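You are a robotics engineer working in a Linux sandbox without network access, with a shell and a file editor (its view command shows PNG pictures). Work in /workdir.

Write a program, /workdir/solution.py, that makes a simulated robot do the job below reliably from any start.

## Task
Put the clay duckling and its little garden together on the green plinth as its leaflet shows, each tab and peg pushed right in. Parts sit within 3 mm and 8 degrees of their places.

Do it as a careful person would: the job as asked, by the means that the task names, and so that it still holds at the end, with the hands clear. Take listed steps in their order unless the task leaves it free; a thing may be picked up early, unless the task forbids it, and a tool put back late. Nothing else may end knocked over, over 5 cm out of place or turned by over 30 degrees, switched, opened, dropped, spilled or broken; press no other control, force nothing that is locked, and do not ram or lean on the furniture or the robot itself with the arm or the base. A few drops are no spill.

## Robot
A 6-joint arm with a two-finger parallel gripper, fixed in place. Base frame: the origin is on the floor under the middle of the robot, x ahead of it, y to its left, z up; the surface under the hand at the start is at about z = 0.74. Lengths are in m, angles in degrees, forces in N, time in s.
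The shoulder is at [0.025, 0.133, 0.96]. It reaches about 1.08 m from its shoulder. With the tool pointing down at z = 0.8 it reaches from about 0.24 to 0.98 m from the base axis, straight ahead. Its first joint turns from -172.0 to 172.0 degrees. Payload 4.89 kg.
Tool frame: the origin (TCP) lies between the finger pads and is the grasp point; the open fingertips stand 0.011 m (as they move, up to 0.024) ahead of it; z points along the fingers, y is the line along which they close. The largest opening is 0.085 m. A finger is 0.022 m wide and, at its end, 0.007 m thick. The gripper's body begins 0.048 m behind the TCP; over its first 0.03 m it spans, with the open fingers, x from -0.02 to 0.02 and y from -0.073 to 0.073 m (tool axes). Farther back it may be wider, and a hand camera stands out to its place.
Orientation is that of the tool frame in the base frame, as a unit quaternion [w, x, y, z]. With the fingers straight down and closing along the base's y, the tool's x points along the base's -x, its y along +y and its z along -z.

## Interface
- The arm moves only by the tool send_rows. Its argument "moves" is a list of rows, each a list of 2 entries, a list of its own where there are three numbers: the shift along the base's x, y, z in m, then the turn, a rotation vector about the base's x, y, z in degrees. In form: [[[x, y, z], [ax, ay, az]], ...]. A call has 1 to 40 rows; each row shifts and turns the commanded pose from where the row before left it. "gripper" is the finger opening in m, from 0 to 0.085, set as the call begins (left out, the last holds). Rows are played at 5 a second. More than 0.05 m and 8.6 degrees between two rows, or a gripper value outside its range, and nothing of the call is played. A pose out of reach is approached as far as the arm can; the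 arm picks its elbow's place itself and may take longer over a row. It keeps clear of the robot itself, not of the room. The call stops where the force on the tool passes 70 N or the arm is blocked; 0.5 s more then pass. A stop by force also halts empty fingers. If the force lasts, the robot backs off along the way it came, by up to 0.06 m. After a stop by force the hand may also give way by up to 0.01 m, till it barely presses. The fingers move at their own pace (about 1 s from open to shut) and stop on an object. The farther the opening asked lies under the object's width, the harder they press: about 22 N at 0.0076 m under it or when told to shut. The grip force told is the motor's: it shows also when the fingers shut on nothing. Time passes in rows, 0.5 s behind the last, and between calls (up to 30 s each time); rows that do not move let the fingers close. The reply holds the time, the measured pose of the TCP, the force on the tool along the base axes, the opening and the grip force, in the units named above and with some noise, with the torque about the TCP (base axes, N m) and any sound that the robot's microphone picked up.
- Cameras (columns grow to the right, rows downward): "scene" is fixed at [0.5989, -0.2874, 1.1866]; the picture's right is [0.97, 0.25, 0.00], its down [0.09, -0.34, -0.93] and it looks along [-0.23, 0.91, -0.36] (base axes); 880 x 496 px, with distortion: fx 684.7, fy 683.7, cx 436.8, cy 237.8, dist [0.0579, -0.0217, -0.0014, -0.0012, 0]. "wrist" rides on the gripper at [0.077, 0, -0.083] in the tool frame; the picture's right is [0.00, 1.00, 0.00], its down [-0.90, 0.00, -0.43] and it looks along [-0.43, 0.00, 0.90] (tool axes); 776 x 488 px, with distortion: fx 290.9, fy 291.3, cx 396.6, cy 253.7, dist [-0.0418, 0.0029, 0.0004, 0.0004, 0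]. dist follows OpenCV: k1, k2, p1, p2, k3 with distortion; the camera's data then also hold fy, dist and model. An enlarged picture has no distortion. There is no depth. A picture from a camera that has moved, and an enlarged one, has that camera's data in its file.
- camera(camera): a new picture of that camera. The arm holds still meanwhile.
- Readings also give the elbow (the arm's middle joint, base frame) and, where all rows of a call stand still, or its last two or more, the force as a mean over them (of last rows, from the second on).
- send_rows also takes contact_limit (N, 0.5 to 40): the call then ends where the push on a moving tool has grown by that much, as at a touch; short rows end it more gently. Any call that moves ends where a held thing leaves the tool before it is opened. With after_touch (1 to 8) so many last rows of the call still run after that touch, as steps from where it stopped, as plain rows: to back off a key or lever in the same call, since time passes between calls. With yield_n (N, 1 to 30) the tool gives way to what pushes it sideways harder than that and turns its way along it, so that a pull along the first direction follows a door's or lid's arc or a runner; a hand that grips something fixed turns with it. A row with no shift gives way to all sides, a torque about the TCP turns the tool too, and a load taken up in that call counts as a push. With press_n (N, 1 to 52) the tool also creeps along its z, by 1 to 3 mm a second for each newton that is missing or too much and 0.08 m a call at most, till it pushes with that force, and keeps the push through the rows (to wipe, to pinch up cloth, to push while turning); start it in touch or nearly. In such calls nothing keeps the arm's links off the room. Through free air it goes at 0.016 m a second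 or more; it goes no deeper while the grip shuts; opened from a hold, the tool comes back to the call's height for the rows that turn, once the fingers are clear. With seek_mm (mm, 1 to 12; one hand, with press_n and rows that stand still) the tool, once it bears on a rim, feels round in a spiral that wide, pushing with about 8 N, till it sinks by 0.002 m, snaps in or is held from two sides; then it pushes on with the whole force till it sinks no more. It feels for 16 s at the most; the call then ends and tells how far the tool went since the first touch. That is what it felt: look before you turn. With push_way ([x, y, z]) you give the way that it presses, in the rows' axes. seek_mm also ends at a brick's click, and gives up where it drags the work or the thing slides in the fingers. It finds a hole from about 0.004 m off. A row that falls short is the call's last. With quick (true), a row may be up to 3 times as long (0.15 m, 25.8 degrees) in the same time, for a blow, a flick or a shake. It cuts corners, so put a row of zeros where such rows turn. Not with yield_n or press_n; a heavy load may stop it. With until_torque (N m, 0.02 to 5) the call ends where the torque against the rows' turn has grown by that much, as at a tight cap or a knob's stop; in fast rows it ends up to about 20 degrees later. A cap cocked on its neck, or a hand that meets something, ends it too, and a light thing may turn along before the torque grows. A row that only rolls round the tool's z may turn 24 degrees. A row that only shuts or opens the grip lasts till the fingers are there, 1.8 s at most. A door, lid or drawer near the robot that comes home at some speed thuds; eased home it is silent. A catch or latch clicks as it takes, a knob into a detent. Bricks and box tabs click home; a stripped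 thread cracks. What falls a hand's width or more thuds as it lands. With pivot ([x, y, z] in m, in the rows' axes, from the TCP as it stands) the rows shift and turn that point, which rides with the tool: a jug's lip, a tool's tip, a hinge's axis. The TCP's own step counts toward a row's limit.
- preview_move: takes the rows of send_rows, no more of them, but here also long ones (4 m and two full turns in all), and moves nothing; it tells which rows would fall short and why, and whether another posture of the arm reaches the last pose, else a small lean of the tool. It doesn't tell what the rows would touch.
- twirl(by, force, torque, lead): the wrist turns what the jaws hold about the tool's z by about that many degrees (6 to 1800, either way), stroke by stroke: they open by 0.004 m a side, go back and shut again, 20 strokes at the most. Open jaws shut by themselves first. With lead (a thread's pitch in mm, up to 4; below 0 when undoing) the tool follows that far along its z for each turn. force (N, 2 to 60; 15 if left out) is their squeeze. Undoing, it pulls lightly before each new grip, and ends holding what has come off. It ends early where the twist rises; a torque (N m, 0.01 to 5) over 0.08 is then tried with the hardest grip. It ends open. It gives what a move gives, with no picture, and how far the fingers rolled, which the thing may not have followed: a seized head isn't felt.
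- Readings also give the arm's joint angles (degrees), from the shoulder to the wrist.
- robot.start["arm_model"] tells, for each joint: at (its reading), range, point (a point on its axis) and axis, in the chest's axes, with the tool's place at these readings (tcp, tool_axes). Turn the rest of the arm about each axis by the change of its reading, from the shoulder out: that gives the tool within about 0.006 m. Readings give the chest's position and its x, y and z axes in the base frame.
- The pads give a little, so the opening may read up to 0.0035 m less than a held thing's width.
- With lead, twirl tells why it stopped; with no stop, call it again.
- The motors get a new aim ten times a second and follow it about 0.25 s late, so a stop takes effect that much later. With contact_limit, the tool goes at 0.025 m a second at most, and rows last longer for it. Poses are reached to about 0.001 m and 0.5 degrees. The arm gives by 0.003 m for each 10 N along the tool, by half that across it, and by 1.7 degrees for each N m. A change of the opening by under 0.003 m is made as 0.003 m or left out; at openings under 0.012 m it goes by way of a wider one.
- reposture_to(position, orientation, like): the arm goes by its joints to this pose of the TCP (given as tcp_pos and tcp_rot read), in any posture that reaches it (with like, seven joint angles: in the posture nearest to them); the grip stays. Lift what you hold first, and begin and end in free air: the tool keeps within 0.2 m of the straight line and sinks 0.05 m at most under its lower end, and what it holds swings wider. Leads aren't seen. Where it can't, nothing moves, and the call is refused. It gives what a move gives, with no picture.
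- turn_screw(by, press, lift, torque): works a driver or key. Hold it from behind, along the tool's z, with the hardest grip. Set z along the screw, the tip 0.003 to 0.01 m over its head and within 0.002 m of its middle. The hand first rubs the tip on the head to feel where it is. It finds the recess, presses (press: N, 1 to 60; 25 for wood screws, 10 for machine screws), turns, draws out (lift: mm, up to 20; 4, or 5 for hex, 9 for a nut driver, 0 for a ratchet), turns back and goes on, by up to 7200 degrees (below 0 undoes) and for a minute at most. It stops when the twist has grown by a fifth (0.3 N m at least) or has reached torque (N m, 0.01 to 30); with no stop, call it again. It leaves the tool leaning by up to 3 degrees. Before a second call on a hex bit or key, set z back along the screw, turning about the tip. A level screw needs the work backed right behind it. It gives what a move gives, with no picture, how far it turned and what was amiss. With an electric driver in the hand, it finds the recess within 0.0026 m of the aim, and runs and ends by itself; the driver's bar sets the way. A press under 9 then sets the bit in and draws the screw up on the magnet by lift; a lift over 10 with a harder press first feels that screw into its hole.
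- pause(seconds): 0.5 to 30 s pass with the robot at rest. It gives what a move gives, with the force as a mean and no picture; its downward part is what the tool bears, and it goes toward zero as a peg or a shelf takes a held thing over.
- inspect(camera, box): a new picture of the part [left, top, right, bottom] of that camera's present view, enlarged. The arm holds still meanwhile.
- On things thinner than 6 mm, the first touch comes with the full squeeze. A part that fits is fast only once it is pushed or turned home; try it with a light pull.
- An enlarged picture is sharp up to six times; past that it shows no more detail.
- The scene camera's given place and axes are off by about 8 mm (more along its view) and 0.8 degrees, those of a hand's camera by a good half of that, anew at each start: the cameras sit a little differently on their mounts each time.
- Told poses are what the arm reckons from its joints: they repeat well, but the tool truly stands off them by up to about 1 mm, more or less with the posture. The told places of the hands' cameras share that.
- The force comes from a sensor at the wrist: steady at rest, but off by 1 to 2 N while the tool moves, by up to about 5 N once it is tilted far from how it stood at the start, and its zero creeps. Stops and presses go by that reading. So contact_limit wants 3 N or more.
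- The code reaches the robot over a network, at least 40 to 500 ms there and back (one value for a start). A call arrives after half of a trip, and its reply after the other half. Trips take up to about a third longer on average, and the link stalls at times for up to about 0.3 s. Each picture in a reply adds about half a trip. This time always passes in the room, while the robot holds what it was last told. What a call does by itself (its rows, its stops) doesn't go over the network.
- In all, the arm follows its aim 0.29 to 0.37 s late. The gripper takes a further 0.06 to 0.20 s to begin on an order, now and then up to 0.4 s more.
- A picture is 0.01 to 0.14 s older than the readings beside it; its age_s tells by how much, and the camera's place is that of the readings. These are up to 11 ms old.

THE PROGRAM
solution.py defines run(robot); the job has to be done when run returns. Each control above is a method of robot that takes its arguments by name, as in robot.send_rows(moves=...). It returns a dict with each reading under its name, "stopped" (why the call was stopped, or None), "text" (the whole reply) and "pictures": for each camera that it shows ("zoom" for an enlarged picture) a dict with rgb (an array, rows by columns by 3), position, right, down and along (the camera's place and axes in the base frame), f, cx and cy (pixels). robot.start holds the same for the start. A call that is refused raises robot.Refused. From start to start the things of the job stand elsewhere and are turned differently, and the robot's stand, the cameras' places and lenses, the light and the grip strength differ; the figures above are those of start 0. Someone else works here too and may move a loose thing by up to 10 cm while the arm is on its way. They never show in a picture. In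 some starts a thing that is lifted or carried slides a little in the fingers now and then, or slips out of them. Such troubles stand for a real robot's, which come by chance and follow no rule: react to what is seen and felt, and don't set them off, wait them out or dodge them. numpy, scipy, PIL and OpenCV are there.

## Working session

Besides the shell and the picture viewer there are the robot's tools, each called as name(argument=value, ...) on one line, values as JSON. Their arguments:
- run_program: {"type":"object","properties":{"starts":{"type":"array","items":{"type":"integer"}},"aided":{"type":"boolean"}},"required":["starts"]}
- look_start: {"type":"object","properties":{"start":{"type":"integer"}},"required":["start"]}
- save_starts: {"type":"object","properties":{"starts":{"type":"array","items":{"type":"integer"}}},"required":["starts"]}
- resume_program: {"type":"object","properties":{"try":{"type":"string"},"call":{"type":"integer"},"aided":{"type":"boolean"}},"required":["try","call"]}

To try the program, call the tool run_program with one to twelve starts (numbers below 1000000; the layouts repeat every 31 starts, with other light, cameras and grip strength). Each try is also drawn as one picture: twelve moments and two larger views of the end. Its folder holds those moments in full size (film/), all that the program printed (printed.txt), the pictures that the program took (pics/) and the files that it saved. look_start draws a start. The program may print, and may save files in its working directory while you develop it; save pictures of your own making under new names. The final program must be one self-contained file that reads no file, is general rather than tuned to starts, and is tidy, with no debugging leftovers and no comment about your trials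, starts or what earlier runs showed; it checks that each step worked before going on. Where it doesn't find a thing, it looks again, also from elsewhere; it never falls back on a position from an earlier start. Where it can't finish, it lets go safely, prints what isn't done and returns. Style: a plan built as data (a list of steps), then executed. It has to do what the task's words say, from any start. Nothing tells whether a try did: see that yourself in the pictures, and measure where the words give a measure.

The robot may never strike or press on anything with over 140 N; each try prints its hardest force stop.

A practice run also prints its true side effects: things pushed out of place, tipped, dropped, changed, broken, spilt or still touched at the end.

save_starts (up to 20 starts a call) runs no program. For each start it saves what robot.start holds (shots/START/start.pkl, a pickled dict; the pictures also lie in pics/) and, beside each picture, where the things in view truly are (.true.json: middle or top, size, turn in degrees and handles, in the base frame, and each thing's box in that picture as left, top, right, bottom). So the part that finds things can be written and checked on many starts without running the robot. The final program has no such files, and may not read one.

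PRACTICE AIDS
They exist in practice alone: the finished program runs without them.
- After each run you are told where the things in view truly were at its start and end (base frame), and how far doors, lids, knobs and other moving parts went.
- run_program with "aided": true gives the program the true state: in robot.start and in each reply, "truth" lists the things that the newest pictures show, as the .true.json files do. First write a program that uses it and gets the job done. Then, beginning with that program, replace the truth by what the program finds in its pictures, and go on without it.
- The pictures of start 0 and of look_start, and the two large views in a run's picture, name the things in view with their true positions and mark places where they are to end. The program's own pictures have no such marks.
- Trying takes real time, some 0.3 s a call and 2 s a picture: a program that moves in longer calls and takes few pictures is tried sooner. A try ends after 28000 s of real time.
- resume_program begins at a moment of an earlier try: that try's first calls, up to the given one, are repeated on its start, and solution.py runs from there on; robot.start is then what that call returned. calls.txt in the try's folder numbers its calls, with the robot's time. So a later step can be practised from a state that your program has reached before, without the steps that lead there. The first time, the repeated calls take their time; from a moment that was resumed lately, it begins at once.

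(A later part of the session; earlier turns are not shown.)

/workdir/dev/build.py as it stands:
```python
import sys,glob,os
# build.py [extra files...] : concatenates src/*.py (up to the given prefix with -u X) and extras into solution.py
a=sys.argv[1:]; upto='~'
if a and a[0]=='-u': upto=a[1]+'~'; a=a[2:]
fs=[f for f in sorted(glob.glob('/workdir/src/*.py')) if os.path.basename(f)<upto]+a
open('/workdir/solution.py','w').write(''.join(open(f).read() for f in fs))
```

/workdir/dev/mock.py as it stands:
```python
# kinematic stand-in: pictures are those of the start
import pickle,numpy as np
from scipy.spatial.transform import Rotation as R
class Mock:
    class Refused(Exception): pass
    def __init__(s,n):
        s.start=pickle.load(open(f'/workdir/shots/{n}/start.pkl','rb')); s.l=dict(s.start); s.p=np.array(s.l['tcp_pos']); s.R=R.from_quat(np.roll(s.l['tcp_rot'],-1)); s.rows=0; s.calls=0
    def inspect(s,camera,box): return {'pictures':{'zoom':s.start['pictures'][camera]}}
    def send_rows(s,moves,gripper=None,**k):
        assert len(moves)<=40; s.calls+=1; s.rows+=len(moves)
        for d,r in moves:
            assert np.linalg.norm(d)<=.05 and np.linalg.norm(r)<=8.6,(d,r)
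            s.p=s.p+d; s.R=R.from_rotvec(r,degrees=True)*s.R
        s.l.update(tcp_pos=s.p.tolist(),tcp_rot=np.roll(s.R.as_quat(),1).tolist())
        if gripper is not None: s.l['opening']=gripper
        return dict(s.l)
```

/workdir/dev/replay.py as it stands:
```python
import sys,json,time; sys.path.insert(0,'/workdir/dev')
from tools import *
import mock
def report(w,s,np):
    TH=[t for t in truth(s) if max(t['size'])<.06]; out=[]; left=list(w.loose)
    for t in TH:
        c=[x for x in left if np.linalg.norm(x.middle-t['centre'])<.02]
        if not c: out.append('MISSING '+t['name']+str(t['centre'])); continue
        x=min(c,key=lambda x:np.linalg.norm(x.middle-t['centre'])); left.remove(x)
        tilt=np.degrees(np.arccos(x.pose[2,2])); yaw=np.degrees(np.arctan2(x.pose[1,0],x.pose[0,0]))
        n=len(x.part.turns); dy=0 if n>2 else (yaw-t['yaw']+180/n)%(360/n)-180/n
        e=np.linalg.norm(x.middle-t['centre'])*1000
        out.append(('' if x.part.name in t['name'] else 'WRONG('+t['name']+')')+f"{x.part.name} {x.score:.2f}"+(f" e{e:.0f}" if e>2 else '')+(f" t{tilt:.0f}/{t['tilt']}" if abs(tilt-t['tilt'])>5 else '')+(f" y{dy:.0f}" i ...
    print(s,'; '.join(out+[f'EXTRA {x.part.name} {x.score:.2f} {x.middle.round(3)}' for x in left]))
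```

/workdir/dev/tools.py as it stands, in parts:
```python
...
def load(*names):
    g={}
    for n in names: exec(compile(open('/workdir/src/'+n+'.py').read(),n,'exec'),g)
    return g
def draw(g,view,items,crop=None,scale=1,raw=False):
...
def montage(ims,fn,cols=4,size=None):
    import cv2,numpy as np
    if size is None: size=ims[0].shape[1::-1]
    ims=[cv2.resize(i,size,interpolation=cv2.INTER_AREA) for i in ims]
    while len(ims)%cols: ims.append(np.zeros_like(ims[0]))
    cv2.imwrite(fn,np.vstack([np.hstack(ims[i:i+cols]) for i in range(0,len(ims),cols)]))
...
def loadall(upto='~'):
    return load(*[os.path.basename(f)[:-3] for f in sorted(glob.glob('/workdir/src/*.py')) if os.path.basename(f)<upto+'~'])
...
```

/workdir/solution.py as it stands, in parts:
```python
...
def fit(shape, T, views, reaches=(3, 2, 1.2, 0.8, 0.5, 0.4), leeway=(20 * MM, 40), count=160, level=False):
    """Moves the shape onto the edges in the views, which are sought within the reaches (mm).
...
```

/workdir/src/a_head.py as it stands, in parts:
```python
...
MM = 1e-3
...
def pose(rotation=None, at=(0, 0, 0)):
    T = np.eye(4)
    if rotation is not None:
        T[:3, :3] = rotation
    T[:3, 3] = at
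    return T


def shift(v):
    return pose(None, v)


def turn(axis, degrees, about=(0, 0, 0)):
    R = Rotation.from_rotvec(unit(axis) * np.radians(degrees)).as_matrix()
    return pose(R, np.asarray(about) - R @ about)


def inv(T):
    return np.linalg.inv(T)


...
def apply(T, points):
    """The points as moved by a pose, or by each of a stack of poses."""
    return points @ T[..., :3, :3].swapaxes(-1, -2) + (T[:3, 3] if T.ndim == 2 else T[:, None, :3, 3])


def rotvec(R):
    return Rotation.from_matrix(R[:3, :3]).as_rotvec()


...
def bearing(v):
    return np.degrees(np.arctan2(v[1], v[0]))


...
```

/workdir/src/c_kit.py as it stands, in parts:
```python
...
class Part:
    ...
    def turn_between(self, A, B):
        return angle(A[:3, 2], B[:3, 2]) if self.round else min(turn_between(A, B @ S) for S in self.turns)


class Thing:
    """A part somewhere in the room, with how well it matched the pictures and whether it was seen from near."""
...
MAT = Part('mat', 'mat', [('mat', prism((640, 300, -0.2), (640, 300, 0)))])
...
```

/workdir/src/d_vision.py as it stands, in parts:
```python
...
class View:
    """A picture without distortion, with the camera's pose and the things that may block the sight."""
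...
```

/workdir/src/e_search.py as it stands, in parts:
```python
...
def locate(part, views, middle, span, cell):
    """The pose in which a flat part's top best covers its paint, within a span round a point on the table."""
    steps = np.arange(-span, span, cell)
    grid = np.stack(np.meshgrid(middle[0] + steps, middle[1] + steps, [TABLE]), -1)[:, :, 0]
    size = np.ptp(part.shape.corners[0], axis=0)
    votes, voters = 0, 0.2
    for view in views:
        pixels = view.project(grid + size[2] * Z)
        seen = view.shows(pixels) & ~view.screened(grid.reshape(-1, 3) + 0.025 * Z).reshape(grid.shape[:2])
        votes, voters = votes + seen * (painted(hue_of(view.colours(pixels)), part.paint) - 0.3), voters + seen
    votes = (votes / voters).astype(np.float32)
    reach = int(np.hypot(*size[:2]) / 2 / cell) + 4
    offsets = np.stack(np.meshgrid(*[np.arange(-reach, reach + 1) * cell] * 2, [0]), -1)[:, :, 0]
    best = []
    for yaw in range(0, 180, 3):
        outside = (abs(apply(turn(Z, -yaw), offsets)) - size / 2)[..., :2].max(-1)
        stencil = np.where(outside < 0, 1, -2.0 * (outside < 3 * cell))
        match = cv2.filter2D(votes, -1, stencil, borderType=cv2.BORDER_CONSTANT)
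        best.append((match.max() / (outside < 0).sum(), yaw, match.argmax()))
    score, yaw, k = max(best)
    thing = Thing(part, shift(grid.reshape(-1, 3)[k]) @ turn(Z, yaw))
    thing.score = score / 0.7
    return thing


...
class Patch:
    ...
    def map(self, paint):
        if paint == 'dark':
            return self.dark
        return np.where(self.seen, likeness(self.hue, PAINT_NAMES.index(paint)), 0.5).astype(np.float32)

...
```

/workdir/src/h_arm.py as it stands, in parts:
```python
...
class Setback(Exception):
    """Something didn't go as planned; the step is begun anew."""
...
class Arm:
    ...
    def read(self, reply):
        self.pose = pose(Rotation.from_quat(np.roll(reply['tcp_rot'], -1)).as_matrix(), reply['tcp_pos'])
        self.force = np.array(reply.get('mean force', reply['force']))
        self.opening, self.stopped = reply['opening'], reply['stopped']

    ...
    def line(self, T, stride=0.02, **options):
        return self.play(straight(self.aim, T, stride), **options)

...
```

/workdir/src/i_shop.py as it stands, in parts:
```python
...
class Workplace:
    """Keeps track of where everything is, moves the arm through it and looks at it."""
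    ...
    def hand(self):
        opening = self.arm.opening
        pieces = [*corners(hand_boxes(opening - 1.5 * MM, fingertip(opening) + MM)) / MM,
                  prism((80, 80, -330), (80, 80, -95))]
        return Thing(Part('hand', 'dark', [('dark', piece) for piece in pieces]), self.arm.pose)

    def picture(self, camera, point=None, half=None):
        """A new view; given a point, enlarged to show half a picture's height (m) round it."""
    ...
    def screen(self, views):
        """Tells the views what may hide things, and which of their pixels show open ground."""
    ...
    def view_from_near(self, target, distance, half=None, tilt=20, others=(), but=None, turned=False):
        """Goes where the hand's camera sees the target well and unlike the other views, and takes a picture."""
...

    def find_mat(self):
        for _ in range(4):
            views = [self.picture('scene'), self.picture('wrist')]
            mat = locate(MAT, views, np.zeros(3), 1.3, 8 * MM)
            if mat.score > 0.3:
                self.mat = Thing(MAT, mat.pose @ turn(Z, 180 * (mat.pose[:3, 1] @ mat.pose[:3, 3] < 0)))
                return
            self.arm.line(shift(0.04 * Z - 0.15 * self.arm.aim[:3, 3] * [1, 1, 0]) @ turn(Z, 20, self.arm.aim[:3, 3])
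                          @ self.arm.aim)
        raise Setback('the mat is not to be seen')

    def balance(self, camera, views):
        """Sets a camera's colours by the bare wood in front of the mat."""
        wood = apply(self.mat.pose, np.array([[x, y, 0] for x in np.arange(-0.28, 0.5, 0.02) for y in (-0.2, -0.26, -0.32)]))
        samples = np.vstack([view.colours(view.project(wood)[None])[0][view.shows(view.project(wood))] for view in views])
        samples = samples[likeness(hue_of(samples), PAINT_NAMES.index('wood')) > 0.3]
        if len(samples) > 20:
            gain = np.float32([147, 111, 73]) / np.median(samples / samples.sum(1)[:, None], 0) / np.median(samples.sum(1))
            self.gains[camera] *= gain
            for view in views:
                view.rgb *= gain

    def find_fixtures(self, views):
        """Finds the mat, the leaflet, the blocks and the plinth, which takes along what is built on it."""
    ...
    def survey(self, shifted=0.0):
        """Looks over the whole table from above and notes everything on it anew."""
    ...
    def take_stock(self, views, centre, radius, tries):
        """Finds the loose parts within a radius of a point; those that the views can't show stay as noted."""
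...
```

View /workdir/start0/pics/000_scene.png

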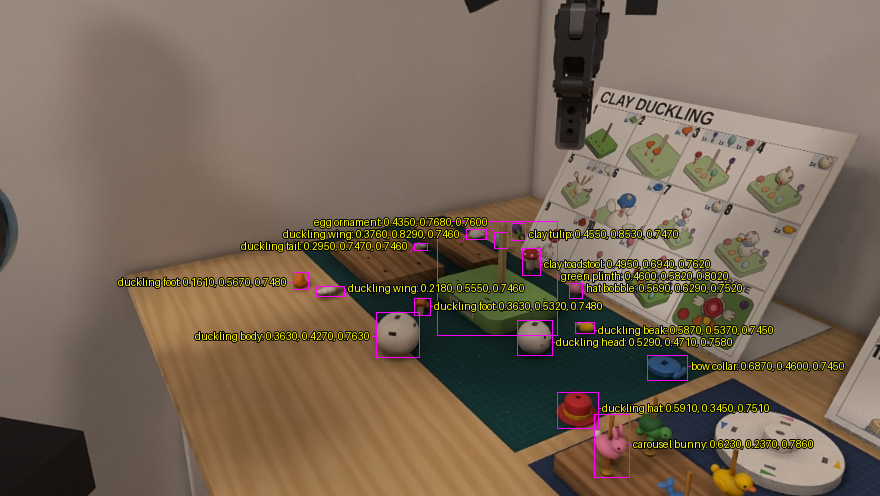

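```bash
cd /workdir && cat > /tmp/a.py <<'E'
import sys; sys.path.insert(0,'/workdir/dev')
from replay import *
g=loadall('i'); globals().update(g); np.set_printoptions(precision=3,suppress=True,linewidth=200)
ims=[]
for s in range(16):
    w=Workplace(mock.Mock(s)); views=[w.picture('scene'),w.picture('wrist')]
    mat=locate(MAT,views,np.zeros(3),1.3,8*MM)
    v=views[0]; h=v.hue; m=(np.linalg.norm(h-np.float32([-.205,-.015]),axis=-1)<.15)&(v.rgb.sum(-1)>30)
    print(s,round(mat.score,2),mat.pose[:2,3],np.median(h[m],0),h[m].std(0),np.median(v.rgb[m],0))
    im=draw(g,v,[mat]); ims.append(im)
montage(ims,'/tmp/o.png',4,(440,248))
E
python3 /tmp/a.py
```

```text
0 0.32 [0.428 0.604] [-0.217 -0.008] [0.03 0.02] [17.116 38.289 37.436]
1 0.26 [ 0.572 -0.524] [-0.196 -0.038] [0.028 0.021] [19.727 40.185 36.343]
2 0.28 [0.484 0.636] [-0.188 -0.024] [0.036 0.023] [22.062 42.361 39.382]
3 0.35 [0.412 0.668] [-0.173 -0.018] [0.069 0.035] [20.675 42.163 39.82 ]
4 0.31 [0.492 0.612] [-0.217 -0.014] [0.028 0.017] [25.529 56.797 54.563]
5 0.31 [0.54  0.572] [-0.212 -0.024] [0.028 0.019] [19.92  43.521 40.872]
6 0.35 [0.428 0.588] [-0.232 -0.008] [0.07  0.033] [15.377 38.302 37.413]
7 0.34 [0.516 0.548] [-0.214 -0.005] [0.032 0.02 ] [20.861 46.6   45.956]
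8 0.31 [0.572 0.588] [-0.2  -0.02] [0.063 0.032] [25.08  52.825 49.958]
9 0.31 [0.42  0.596] [-0.182 -0.022] [0.056 0.033] [23.103 45.637 42.81 ]
10 0.28 [0.572 0.612] [-0.205 -0.014] [0.03  0.023] [21.419 46.006 44.517]
11 0.36 [0.452 0.628] [-0.188 -0.017] [0.027 0.02 ] [27.046 53.215 50.802]
12 0.34 [0.484 0.668] [-0.223 -0.003] [0.032 0.021] [17.318 41.069 40.69 ]
13 0.31 [ 0.596 -0.42 ] [-0.216 -0.028] [0.039 0.024] [18.011 40.308 37.535]
14 0.38 [0.412 0.532] [-0.197 -0.004] [0.03  0.021] [19.5   40.653 40.005]
15 0.26 [0.532 0.66 ] [-0.212 -0.005] [0.031 0.021] [20.25  44.537 43.785]
```

View /tmp/o.png

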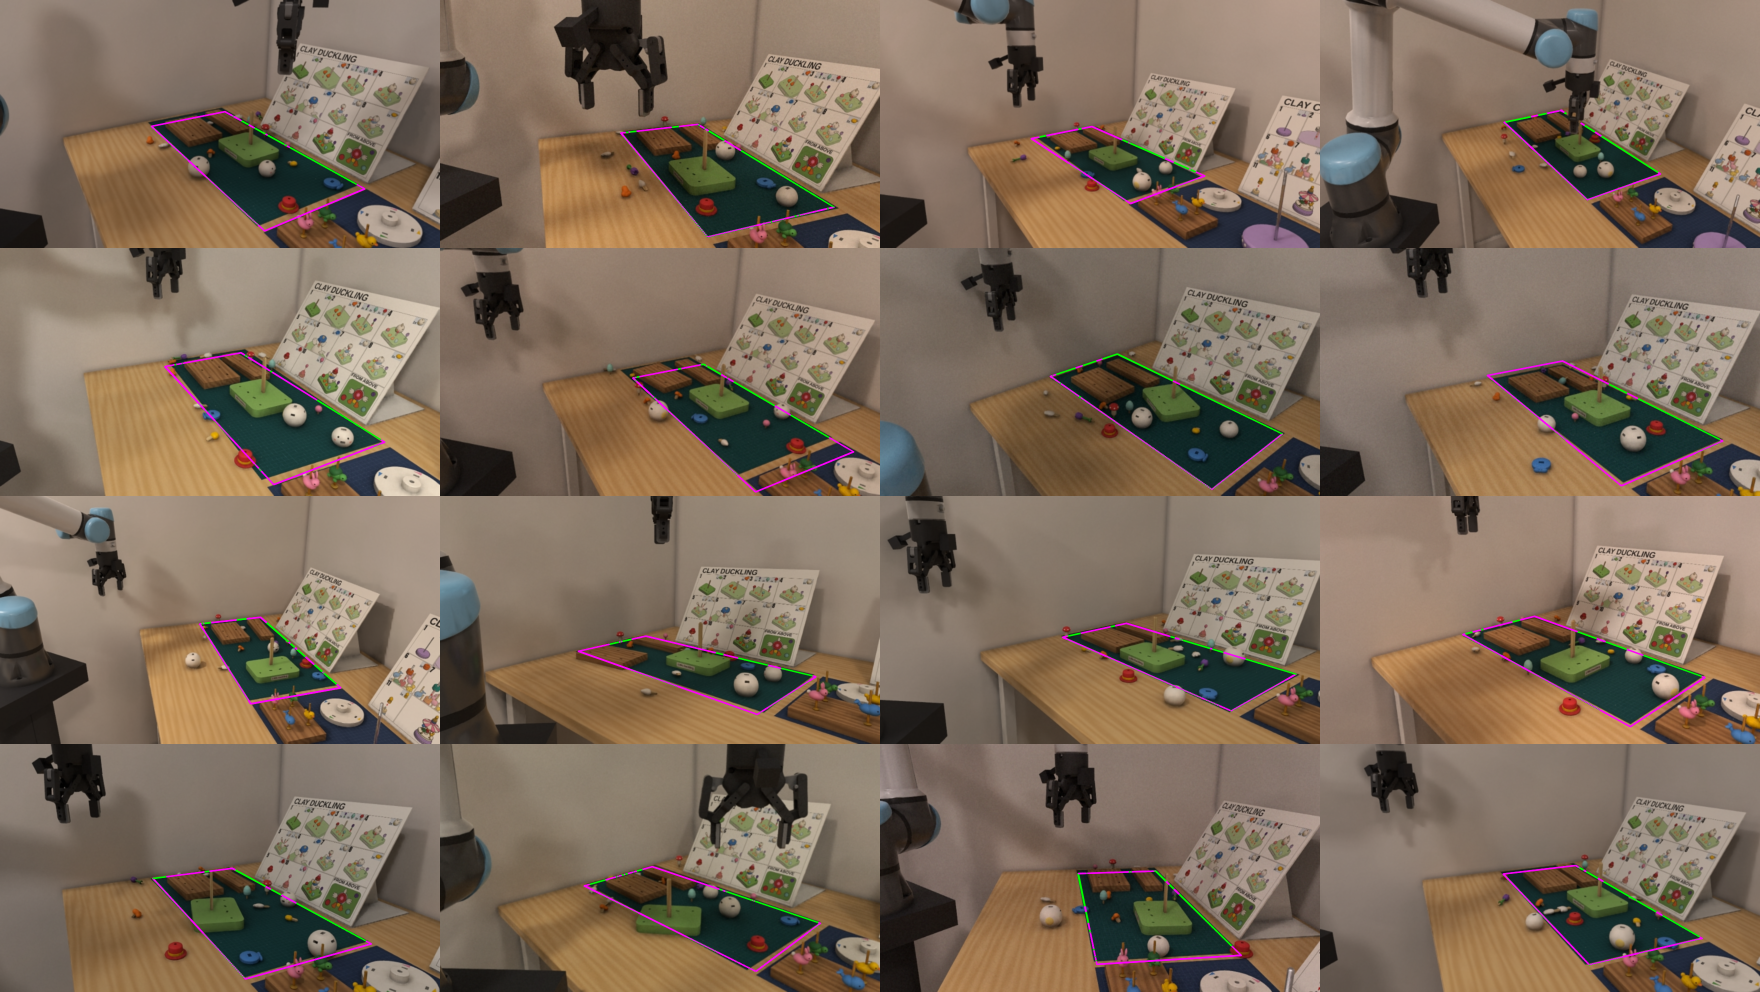

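```bash
cd /workdir && python3 - <<'E'
import re
p='src/i_shop.py'; s=open(p).read()
a=s.index("    def find_mat(self):"); b=s.index("    def balance(")
s=s[:a]+'''    def find_mat(self):
        """Finds the mat from where the arm stands, then again from above it."""
        def seen_in(views, cell):
            mat = locate(MAT, views, np.zeros(3), 1.3, cell)
            if mat.score > 0.12:
                self.mat = Thing(MAT, mat.pose @ turn(Z, 180 * (mat.pose[:3, 1] @ mat.pose[:3, 3] < 0)))
            return mat.score > 0.12

        for _ in range(4):
            if seen_in([self.picture('scene'), self.picture('wrist')], 8 * MM):
                above = [self.view_from_near(apply(self.mat.pose, np.array([0.05, -0.05, 0])), 0.44, tilt=0)]
                self.balance('wrist', above)
                if seen_in(above, 6 * MM):
                    return fit([self.mat], [UPRIGHT], above, (20, 12, 8, 5, 3))
            else:
                at = self.arm.aim[:3, 3]
                self.arm.line(shift(0.04 * Z - 0.15 * at * [1, 1, 0]) @ turn(Z, 20, at) @ self.arm.aim)
        raise Setback('the mat is not to be seen')

'''+s[b:]
open(p,'w').write(s)
p='src/e_search.py'; s=open(p).read()
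s=s.replace("part.paint) - 0.3), voters","part.paint) - 0.2), voters").replace("score / 0.7","score / 0.8")
open(p,'w').write(s)
E
cat > /tmp/m.py <<'E'
import sys; sys.path.insert(0,'/workdir/dev')
from replay import *
g=loadall('i'); globals().update(g); np.set_printoptions(precision=3,suppress=True,linewidth=200)
for s in map(int,sys.argv[1:]):
    M,O=pickle.load(open(f'/workdir/runs/009_start{s}/out.pkl','rb')); w=Workplace(mock.Mock(s)); t0=time.time()
    def view(o):
        w.arm.pose,w.arm.opening=o['T'],o['opening']; v=View(o['pic'],gain=w.gains['wrist']); v.hand=w.hand(); w.screen([v]); return v
    w.view_from_near=lambda *a,**k:view(O[1])
    w.find_mat(); t1=time.time(); m0=w.mat.pose; V=[view(o) for o in O[2:]]
    w.screen(V); w.balance('wrist',V); w.find_fixtures(V); t2=time.time()
    fx=[w.plinth,w.mat,*w.blocks]; fit(fx,[(10,.1,2)]*4,V,(7,5,3,2,1.5),mount=(6,.6,.6))
    print('mat0 err',(m0-w.mat.pose)[:2,3],round(turn_between(m0,w.mat.pose),1),'gain',w.gains['wrist'],[(round(float(t.score),2),*(inv(w.mat.pose)@t.pose)[:3,3].round(3).tolist(),round(bearing((inv(w.mat.pose)@t.pose)[:3,0]))) for t in [w.leaflet,*w.blocks,w.plinth]])
    w.take_stock(V,w.mat.middle,1,4); report(w,s,np); print('time',round(t1-t0,1),round(t2-t1,1),round(time.time()-t2,1))
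    montage([draw(g,v,[w.leaflet,w.mat,w.plinth,*w.blocks,*w.loose]) for v in V],f'/tmp/s{s}.png',2)
E
(python3 /tmp/m.py 0 1 2 > /tmp/o1 2>&1 & python3 /tmp/m.py 6 9 12 > /tmp/o2 2>&1; wait); cat /tmp/o1 /tmp/o2
```

```text
mat0 err [0.001 0.004] 0.1 gain [0.901 0.916 0.896] [(0.91, 0.117, 0.168, 0.006, 0), (0.79, -0.16, -0.055, -0.0, 180), (0.87, -0.16, 0.075, -0.0, -180), (0.91, 0.043, 0.02, -0.0, 1)]
0 foot 0.56 e3; foot 0.69 e2; toadstool 0.59 e3; tulip 0.45 e4; egg 0.79 e3 t6/0; body 0.65 e3 t179/0; wing 0.47 e2; wing 0.69 e3; tail 0.81 e2; collar 0.65 e2; head 0.71 e2; beak 0.76 e3; hat 0.58 e3; bobble 0.88 e5 t36/0
time 1.5 2.5 19.7
mat0 err [-0.002  0.006] 0.1 gain [0.965 0.945 0.975] [(0.88, 0.048, 0.158, 0.009, 0), (0.78, -0.16, -0.055, 0.0, 180), (0.83, -0.16, 0.075, 0.001, -180), (0.78, 0.101, -0.055, 0.0, -1)]
1 foot 0.59 e4; foot 0.54 e3; toadstool 0.33 e14 t52/1; tulip 0.37 e3; egg 0.57 e4 t17/0; body 0.52 e4 t179/0 y-180; wing 0.63 e3; wing 0.44 e3; tail 0.51 e3 t68/76; collar 0.66 e4 t172/0 y-179; head 0.67 e4; beak 0.58 e4 t92/77 y-6; hat 0.63 e3; bobble 0.90 e4 t25/0
time 1.4 2.7 12.6
mat0 err [-0.    -0.005] 0.1 gain [0.964 0.955 0.984] [(0.95, 0.087, 0.144, 0.005, 0), (0.92, -0.16, -0.055, -0.0, 180), (0.91, -0.16, 0.075, 0.0, -180), (0.92, 0.061, -0.014, -0.0, 2)]
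2 foot 0.44; foot 0.38 e12 t129/47 y179; toadstool 0.36 e13 t64/1; tulip 0.39 e4; egg 0.86; body 0.61 t179/0; wing 0.55; wing 0.80; tail 0.80 e2; collar 0.76; head 0.67; beak 0.75; hat 0.72; bobble 0.78 e2 t29/0
time 1.0 2.3 11.9
mat0 err [0.    0.002] 0.0 gain [1.008 1.002 1.003] [(0.84, 0.06, 0.167, 0.002, 0), (0.75, -0.159, -0.055, 0.001, 180), (0.6, -0.159, 0.074, 0.002, 180), (0.72, 0.049, 0.03, 0.001, -23)]
6 foot 0.53 e6; foot 0.53 e4; toadstool 0.43 e5; tulip 0.38 e3; egg 0.72 e4; body 0.45 e4 t178/0 y179; wing 0.45 e3; wing 0.51 e4; tail 0.38 y9; collar 0.58 e4 t171/0 y178; head 0.52 e3; beak 0.79 e4; hat 0.54 e4; bobble 0.89 e5 t42/0
time 1.4 2.8 18.9
mat0 err [-0.001 -0.003] 0.1 gain [0.988 0.976 0.995] [(0.97, 0.051, 0.16, 0.006, 0), (0.71, -0.17, -0.124, 0.001, -172), (0.73, -0.159, 0.075, 0.002, 180), (0.81, 0.051, 0.003, 0.002, 1)]
9 foot 0.43 e14 t138/44 y-177; foot 0.58 e3; toadstool 0.42 e5; tulip 0.51 e8; egg 0.70 e5; body 0.41 e4 t179/0 y180; wing 0.56 e5; wing 0.67 e5; tail 0.48 e4 y-9; collar 0.64 e5 t172/0 y-178; head 0.55 e4; beak 0.71 e4; hat 0.57 e6; MISSING hat bobble[0.385, 0.865, 0.752]
time 1.2 2.5 15.3
mat0 err [0.001 0.001] 0.0 gain [0.928 0.928 0.919] [(0.89, 0.05, 0.164, 0.003, 0), (0.78, -0.16, -0.055, 0.001, -180), (0.74, -0.16, 0.074, 0.002, 180), (0.78, 0.068, -0.088, 0.001, 162)]
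12 foot 0.46; foot 0.57 e2; toadstool 0.44 e3; tulip 0.48 e3; egg 0.83 e2; body 0.40 t179/0 y-177; wing 0.67 e3; wing 0.68 e2; tail 0.76 e3; collar 0.63 t172/0 y179; head 0.61 y179; beak 0.75; hat 0.61; bobble 0.89 e5 t55/0
time 1.6 2.8 12.0
```

```bash
cd /workdir && df -h . /tmp | cat; ls runs/009_start1 runs/009_start1/pics; cat runs/009_start1/pics/003*.json; echo; cat runs/009_start1/calls.txt | cut -c1-200; cat dev/params.py dev/fitparts.py
```

```text
Filesystem      Size  Used Avail Use% Mounted on
/dev/vda        252G  1.8G   80G   3% /
/dev/vda        252G  1.8G   80G   3% /
runs/009_start1:
calls.txt
film
film.png
out.pkl
pics
printed.txt
solution.py

runs/009_start1/pics:
000_scene.json
000_scene.png
000_wrist.json
000_wrist.png
001_zoom.json
001_zoom.png
005_zoom.json
005_zoom.png
007_zoom.json
007_zoom.png
010_zoom.json
010_zoom.png
012_zoom.json
012_zoom.png
015_zoom.json
015_zoom.png
017_zoom.json
017_zoom.png
020_zoom.json
020_zoom.png

1 0.0 s inspect
2 1.0 s send_rows
3 5.6 s send_rows
4 5.6 s inspect
5 9.2 s send_rows
6 9.2 s inspect
7 12.2 s send_rows
8 12.3 s inspect
9 15.2 s send_rows
10 15.3 s inspect
11 18.3 s send_rows
12 18.3 s inspect
13 21.1 s send_rows
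14 21.2 s inspect
15 24.1 s send_rows
16 24.2 s inspect
# parametric shapes for measuring
def rrect(w,d,r,z,n=7):
    out=[]
    for k,(sx,sy) in enumerate(((1,1),(-1,1),(-1,-1),(1,-1))):
        a=np.radians(np.linspace(90*k,90*k+90,n))
        out.append(np.c_[sx*(w/2-r)+r*np.cos(a),sy*(d/2-r)+r*np.sin(a),np.full(n,z)])
    return np.vstack(out)
def m_plinth(p):
    w,d,r,h,py,pw,pt,top,ch,tw,tt,hx,hy,fx,fy,fa,tx,ty,hr,sw,st=p
    pieces=[('green',np.vstack([rrect(w,d,r,0),rrect(w,d,r,h)])),('wood',prism((pw,pt,h),(pw,pt,top-ch),(tw,tt,top))+[0,py,0])]
    marks=[('dark',circle(x,y,h,hr),Z) for x,y in((-hx,hy),(hx,hy),(tx,ty))]
    marks+=[('dark',apply(shift([s*fx,fy,h])@turn(Z,s*fa),slot(sw,st)),Z) for s in(-1,1)]
    marks+=[('green',rrect(w,d,r,h),Z)]
    return pieces,marks
P0={'plinth':[154,116,15,23,8,10,6,123,4,6,2,56,-29,17,-25,17,58,42,3,9.5,5.5]}
def tab(L,w=9,t=4,ch=3.5,tw=5.4,tt=1.6): return ('wood',prism((tw,tt,0),(w,t,ch),(w,t,L)))
def peg(L,r=2.5,ch=3.5,tr=1.): return ('wood',lathe([(tr,0),(r,ch),(r,L)],12))
def m_foot(p):
    L,w,t,ch,tw,tt=p[:6]; q=p[6:]
    return [tab(L+3,w,t,ch,tw,tt),('orange',blob([0,q[0],q[1]],q[2:5])),('orange',blob([0,q[5],q[6]],q[7:10])),
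      ('orange',blob([q[10],q[11],q[12]],q[13:16])),('orange',blob([-q[10],q[11],q[12]],q[13:16])),('orange',blob([0,q[16],q[17]],q[18:21]))],[]
P0['foot']=[12,9,4,3.5,5.4,1.6, 4,18,6.8,6.5,6, -3,18,8,8,6, 6.5,-9,16.5,5,5,4.5, -10.5,16.5,5,5,4.5]
def m_wing(p):
    L,w,t,ch,tw,tt=p[:6]; q=p[6:]
    return [tab(L+2,w,t,ch,tw,tt),('white',blob([0,0,q[0]],q[1:4])),('white',blob([0,0,q[4]],q[5:8],60)),
      ('white',blob([q[8],0,q[9]],q[10:13],60)),('white',blob([-q[8],0,q[9]],q[10:13],60))],[]
P0['wing']=[16,9,4,3.5,5.4,1.6, 28.5,11.3,6.5,13.5, 40.5,3.8,3,5.5, 7.5,37.5,3.5,3,5.5]
def prof(zs,rs): return list(zip(rs,zs))
TZ=np.array([0,.04,.12,.25,.4,.6,.8,.92,.98,1])
def m_tail(p):
    L,w,t,ch,tw,tt=p[:6]; z0,z1=p[6:8]
    return [tab(L+2,w,t,ch,tw,tt),('white',lathe(prof(z0+(z1-z0)*TZ,p[8:])))],[]
P0['tail']=[16,9,4,3.5,5.4,1.6, 15.5,39, 2,4,6,7.3,7.4,6.2,4.2,3,1.8,.8]
def m_beak(p):
    L,w,t,ch,tw,tt=p[:6]; z0,z1,k=p[6:9]
    return [tab(L+2,w,t,ch,tw,tt),('yellow',lathe(prof(z0+(z1-z0)*BZ,p[9:]))*[1,k,1])],[]
BZ=np.array([0,.04,.12,.25,.4,.6,.8,.92,1])
P0['beak']=[13,9,4,3.5,5.4,1.6, 13,31,.63, 3,5,7.3,9,9.5,9,7.5,5,2]
def m_egg(p):
    return [peg(p[0]+1,*p[1:4]),('mint',lathe([(p[4],p[0]),(p[5],p[6]),(p[7],p[8]),(p[9],p[10]),(p[11],p[12]),(p[13],p[14])]))],[]
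P0['egg']=[12,2.5,3.5,1, 6,9.5,15, 11,23, 9,32, 5.5,38, 2,40]
def m_toadstool(p):
    return [peg(p[0]+1,*p[1:4]),('white',lathe([(p[4],p[0]),(p[5],p[6]),(p[7],p[9]+1)])),('red',lathe([(p[8],p[9]),(p[10],p[11]),(p[12],p[13]),(p[14],p[15]),(p[16],p[17])]))],[]
P0['toadstool']=[12,2.5,3.5,1, 5.5,6.5,16,5.5, 12,31, 13.5,34, 11.5,40, 7,44, 2,45]
def m_tulip(p):
    return [peg(p[0]+1,*p[1:4]),('leaf',lathe([(p[4],p[0]),(p[5],p[6]),(p[7],p[8])])),('leaf',lathe([(p[9],p[0]+1),(p[9],p[11]+1)],12)),('purple',lathe([(p[10],p[11]),(p[12],p[13]),(p[14],p[15]),(p[16],p[17]),(p[18],p[19])]))],[]
P0['tulip']=[12,2.5,3.5,1, 5,6,13.5,3,16.5, 2.7, 3,37, 7.5,41, 9,46, 8,52, 5,56]
def m_bobble(p):
    return [peg(p[0]+2,*p[1:4]),('pink',blob([0,0,p[4]],[p[5],p[5],p[6]],240))],[]
P0['bobble']=[7,2.5,3.5,1, 15.5,8.5,8.5]
def ballcut(r,zc,lo,hi,n=15):
    a=np.linspace(np.arcsin((lo-zc)/r),np.arcsin((hi-zc)/r),n)
    return lathe(list(zip(r*np.cos(a),zc+r*np.sin(a))),40)
def sock(az,el,at): return shift(at)@turn(Z,az+90)@turn(X,90-el)
def m_body(p):
    r,zc,h,sw,st,we,wz,te,tz,ww,wt,be,br,bq=p; c=np.array([0,0,zc])
    marks=[('dark',slot(sw,st)+[0,0,h],Z),('dark',slot(sw,st),-Z)]
    marks+=[('dark',*on_ball(slot(ww,wt),sock(az,el,[0,0,z]),c,r)) for az,el,z in((0,we,wz),(180,we,wz),(90,te,tz))]
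    marks+=[('belly',*on_ball(circle(0,0,0,1)*[br,bq,1],sock(-90,be,c),c,r))]
    return [('white',ballcut(r,zc,0,h))],marks
P0['body']=[26.5,21,46,10.8,6.8,35,21,40,21,9.8,4.8,-5,10,10]
def m_head(p):
    r,zc,h,sw,st,we,wz,ww,wt,ea,ee,er=p; c=np.array([0,0,zc])
    marks=[('dark',slot(sw,st)+[0,0,h],Z),('dark',slot(sw,st),-Z),('dark',*on_ball(slot(ww,wt),sock(-90,we,[0,0,wz]),c,r))]
    marks+=[('dark',*on_ball(circle(0,0,0,er,8),sock(-90+s*ea,ee,c),c,r+.5)) for s in(-1,1)]
    return [('white',ballcut(r,zc,0,h))],marks
P0['head']=[20.5,17,36,10.8,6.8,0,17,9.8,4.8,27,25,1.9]
def m_collar(p):
    r0,r1,z1,r2,h,sw,st=p[:7]; q=p[7:]
    return [('blue',lathe([(r0,0),(r1,z1),(r2,h)],32)),('blue',blob([0,q[0],q[1]],q[2:5],60))]+[('blue',blob([s*q[5],q[6],q[1]],q[7:10],60)) for s in(-1,1)],[('dark',slot(sw,st)+[0,0,h],Z),('dark',slot(sw,st),-Z)]
P0['collar']=[17,19,5,17,10,10.8,6.8, -20.5,5,3,3,3, 7.5,-20.5,6,3.5,4]
def m_hat(p):
    return [('red',lathe([(p[0],0),(p[1],p[2]),(p[3],p[4])],32)),('yellow',lathe([(p[5],p[4]-1),(p[5],p[6])],32)),('red',lathe([(p[7],p[4]-1),(p[8],p[9]),(p[10],p[11]),(p[12],p[13])],32))],[('dark',circle(0,0,p[13],p[14]),Z)]
P0['hat']=[21,22,2,21,4, 14.8,8, 14.3,14,18,12.5,21.5,9,23,2.9]
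MAIN=dict(foot='orange',wing='white',tail='white',beak='yellow',egg='mint',toadstool='red',tulip='purple',bobble='pink',body='white',head='white',collar='blue',hat='red')
class DevPart:
    def __init__(s,name,p):
        s.name=name; s.paint=MAIN[name]; s.shape=Shape(*globals()['m_'+name](np.array(p,float)))
        sp=list(s.shape.speckle(300))
        for paint,line,nor in s.shape.marks:
            c=line.mean(0); pts=np.vstack([c,(line[::len(line)//4]+c)/2]); k=len(pts)
            sp=[np.vstack([sp[0],pts]),np.vstack([sp[1],np.tile(unit(nor.mean(0)),(k,1))]),np.r_[sp[2],[PAINT_NAMES.index(paint)]*k],np.r_[sp[3],[50e-6/k*2]*k]]
        s.spots=sp
    def turn_between(s,A,B):
        if s.name in('egg','toadstool','tulip','bobble','hat'): return angle(A[:3,2],B[:3,2])
        if s.name in('wing','tail','beak'): return min(turn_between(A,B),turn_between(A,B@turn(Z,180)))
        return turn_between(A,B)
GRID=np.array([(align(Z,d)@turn(Z,a))[:3,:3] for d in ball_points(170) for a in range(0,360,18)])
UPRIGHT=np.array([turn(Z,a)[:3,:3] for a in range(0,360,5)])
import sys,time; sys.path.insert(0,'/workdir/dev')
from tools import *
g=load('a_head','b0_paint','b_shape','d_vision','e_search'); exec(open('/workdir/dev/params.py').read(),g); globals().update(g)
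import json
np.set_printoptions(precision=2,suppress=True,linewidth=200)
V=pickle.load(open('/workdir/runs/006_start0/views.pkl','rb'))
mount=pickle.load(open('/workdir/dev/mount0.pkl','rb'))
TH=json.load(open('/workdir/shots/0/pics/000_scene.true.json'))['things']
def verts(m): return np.vstack([c for _,c in m[0]]+[l for _,l,_ in m[1]])*MM
def shapefit(name,p,groups,poses,reaches=(2,1.5,1,.7,.5,.4),prior=.25,bbox=None,vs=.25):
    mk=g['m_'+name]; p=np.array(p,float); p0=p.copy(); nv=sum(map(len,groups)); ng=len(groups)
    for reach in reaches:
        S=Shape(*mk(p)); data=[]
        for k,(views,T) in enumerate(zip(groups,poses)):
            for v in views:
                l=contour(S,T,v,300); px=pixel_size(v,T[:3,3]); off,sure=seek_edges(v,l,reach*MM/px); data.append((k,v,l,off,sure,px,v.pose.copy()))
                if not hasattr(v,'p0'): v.p0=v.pose.copy()
        def res(x):
            dp=x[6*ng+3*nv:]; m=mk(p+dp); vv=verts(m); r=[]; e=[]
            for j,(k,v,l,off,sure,px,P) in enumerate(data):
                d=x[6*ng+3*j:6*ng+3*j+3]; v.pose=shift(d*MM)@P
                a,b=vv[S.ends[l.edge].T]; u=v.project(apply(poses[k]@nudge(x[6*k:6*k+6]*[MM,MM,MM,.02,.02,.02]),a+l.share[:,None]*(b-a)))
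                q=(((u-l.pixels)*l.normals).sum(1)-off)*px/MM; c=reach*.25
                r.append(np.sign(q)*c*np.sqrt(np.log1p((q/c)**2))*np.sqrt(sure)); e.append((v.pose-v.p0)[:3,3]/MM*.4/vs)
            if bbox is not None: e.append((np.ptp(np.vstack([c for _,c in m[0]]),axis=0)-bbox)*1.0)
            return np.concatenate(r+e+[(p+dp-p0)*prior,x[:6*ng]*.02])
        r=least_squares(res,np.zeros(6*ng+3*nv+len(p)),max_nfev=8,diff_step=None,method='lm' if 0 else 'trf')
        x=r.x; res(x); p=p+x[6*ng+3*nv:]
        poses=[T@nudge(x[6*k:6*k+6]*[MM,MM,MM,.02,.02,.02]) for k,T in enumerate(poses)]
    print(name,'med',np.median(abs(r.fun)).round(3),p.round(1).tolist(),np.ptp(Shape(*mk(p)).points,axis=0)*1000)
    return p,poses
if __name__=='__main__':
  out={}; ims=[]
  for name in sys.argv[1:]:
    part=DevPart(name,P0[name]); groups=[];poses=[]
    for k,t in enumerate(TH):
        if t['name'].split()[-1]!=name and not(name=='egg' and 'egg' in t['name']): continue
        views=[View(v['pic'],mount) for v in V if v['name']==t['name']+str(k)]
        t0=time.time()
        c=search(part,views,np.array(t['centre'])+[0,0,.008*(t['tilt']<5 and name in('egg','toadstool','bobble'))],UPRIGHT if t['tilt']<5 else GRID); t1=time.time()
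        fs=sorted([fit(part.shape,T,views,(4,3,2,1.5,1)) for T in c],key=lambda f:-f.score)
        T=fs[0].pose; print(name,np.array([f.score for f in fs]),round(t1-t0,2),round(time.time()-t1,2))
        groups.append(views); poses.append(T); size=np.array(t['size'])*1000
    p,poses=shapefit(name,P0[name],groups,poses,bbox=size)
    S=Shape(*g['m_'+name](p))
    for views,T in zip(groups,poses):
        print('   mid',apply(T,S.middle)*1000,'tilt',angle(T[:3,2],Z).round(1),'yaw x',bearing(T[:3,0]).round(1),'z',bearing(T[:3,2]).round(1),'low',(apply(T,S.points)[:,2].min()*1000).round(1),'up in part',T[2,:3])
        ims+=[draw(g,v,[(S,T)])[:,144:632] for v in views[:3]]
    pickle.dump((p,poses),open(f'/workdir/dev/fit_{name}.pkl','wb'))
  montage(ims,'/tmp/a.png',5,(400,400))cat: 'runs/009_start1/pics/003*.json': No such file or directory
```

View /tmp/s9.png

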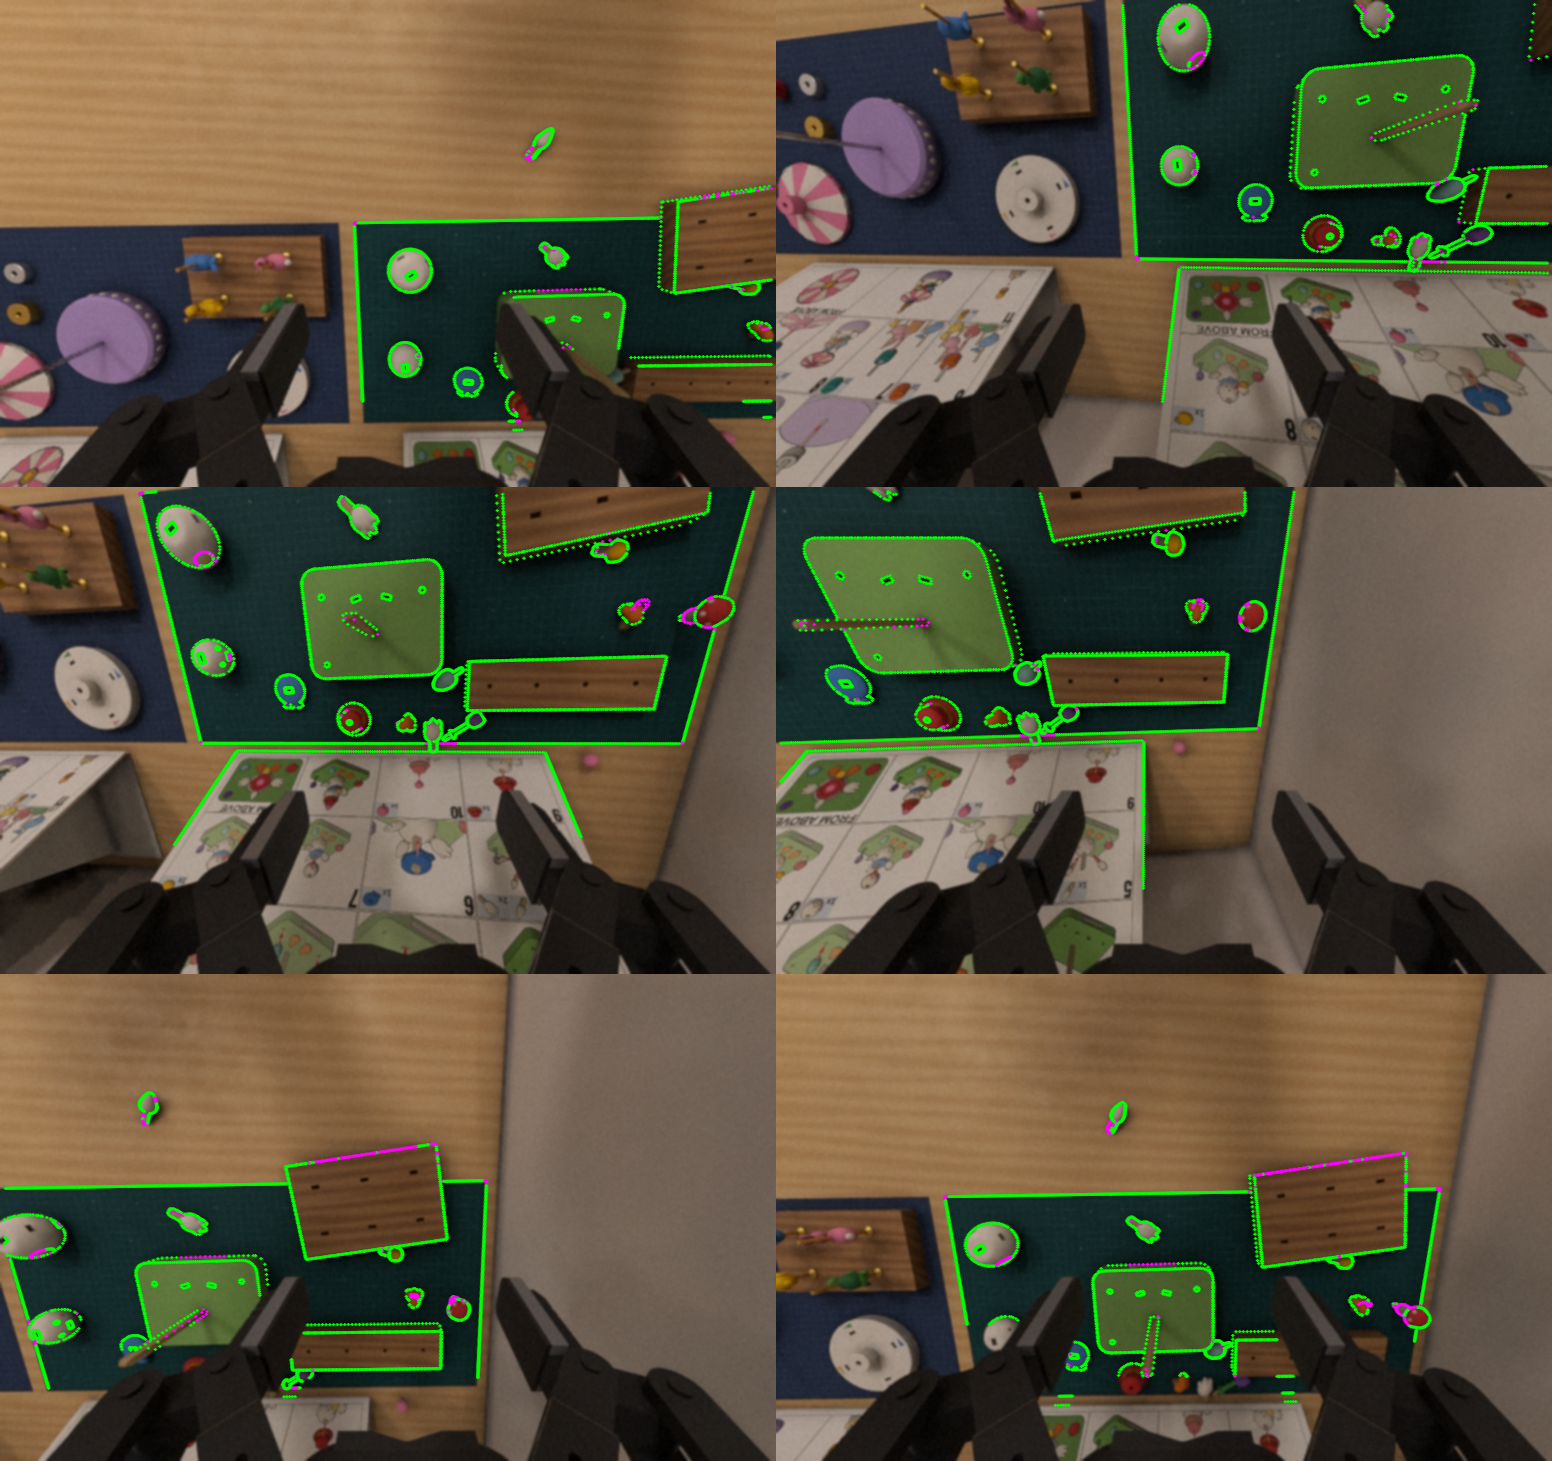

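```bash
cd /workdir && cat > dev/harness.py <<'E'


# ================================================================ development harness (not part of the final program)
import pickle as _pk, builtins as _b, traceback as _tb, time as _time
_log = open('log.txt', 'w', buffering=1)
def say(*a): _b.print(*a, file=_log)
np.set_printoptions(precision=2, suppress=True, linewidth=200)
class Rec:
    def __init__(s, robot):
        s.r, s.f, s.n, s.t, s.truth = robot, open('rec.pkl', 'wb'), 0, 0, robot.start.get('truth')
        s.start, s.Refused = robot.start, robot.Refused
        s.put('start', {}, dict(robot.start))
    def put(s, *x): _pk.dump(x, s.f); s.f.flush()
    def __getattr__(s, name):
        def call(**k):
            r = getattr(s.r, name)(**k); s.n += 1; s.t = r.get('t', s.t); s.truth = r.get('truth', s.truth); s.put(name, k, dict(r)); return r
        return call
def state(w):
    d = lambda t: None if t is None else (t.part.name, t.pose, t.score)
    return dict(mat=d(w.mat), leaflet=d(w.leaflet), plinth=d(w.plinth), held=d(w.held), blocks=[d(t) for t in w.blocks], built=[d(t) for t in w.built],
                loose=[d(t) for t in w.loose], mounts=dict(w.mounts), gains=copy.deepcopy(w.gains), tool=w.arm.pose, opening=w.arm.opening)
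E
cat > /tmp/e1.py <<'E'
def run(robot):
    robot=Rec(robot); w=Workplace(robot)
    try:
        w.survey(); robot.put('state','survey',state(w))
        for c in w.mounts: say(c,w.mounts[c][:3,3]*1000,np.degrees(rotvec(w.mounts[c])))
        say([(t.part.name,round(float(t.score),2)) for t in w.loose+[w.plinth]],robot.t)
        for t in sorted(w.loose,key=lambda t:bearing(t.middle-w.mat.middle)):
            views=[]
            try:
                for _ in range(3):
                    views.append(w.view_from_near(t.middle,.21,.075,24 if len(views)<2 else 48,views,t)); robot.put('state','near '+t.part.name,(t.middle,state(w)))
                    w.picture('wrist',t.middle,.042); robot.put('state','zoom '+t.part.name,(t.middle,state(w)))
            except Setback as e: say('setback',t.part.name,e)
            say(t.part.name,robot.t)
    except Exception: say(_tb.format_exc()); print('EXC')
E
python3 dev/build.py dev/harness.py /tmp/e1.py
```

```text
(no output)
```

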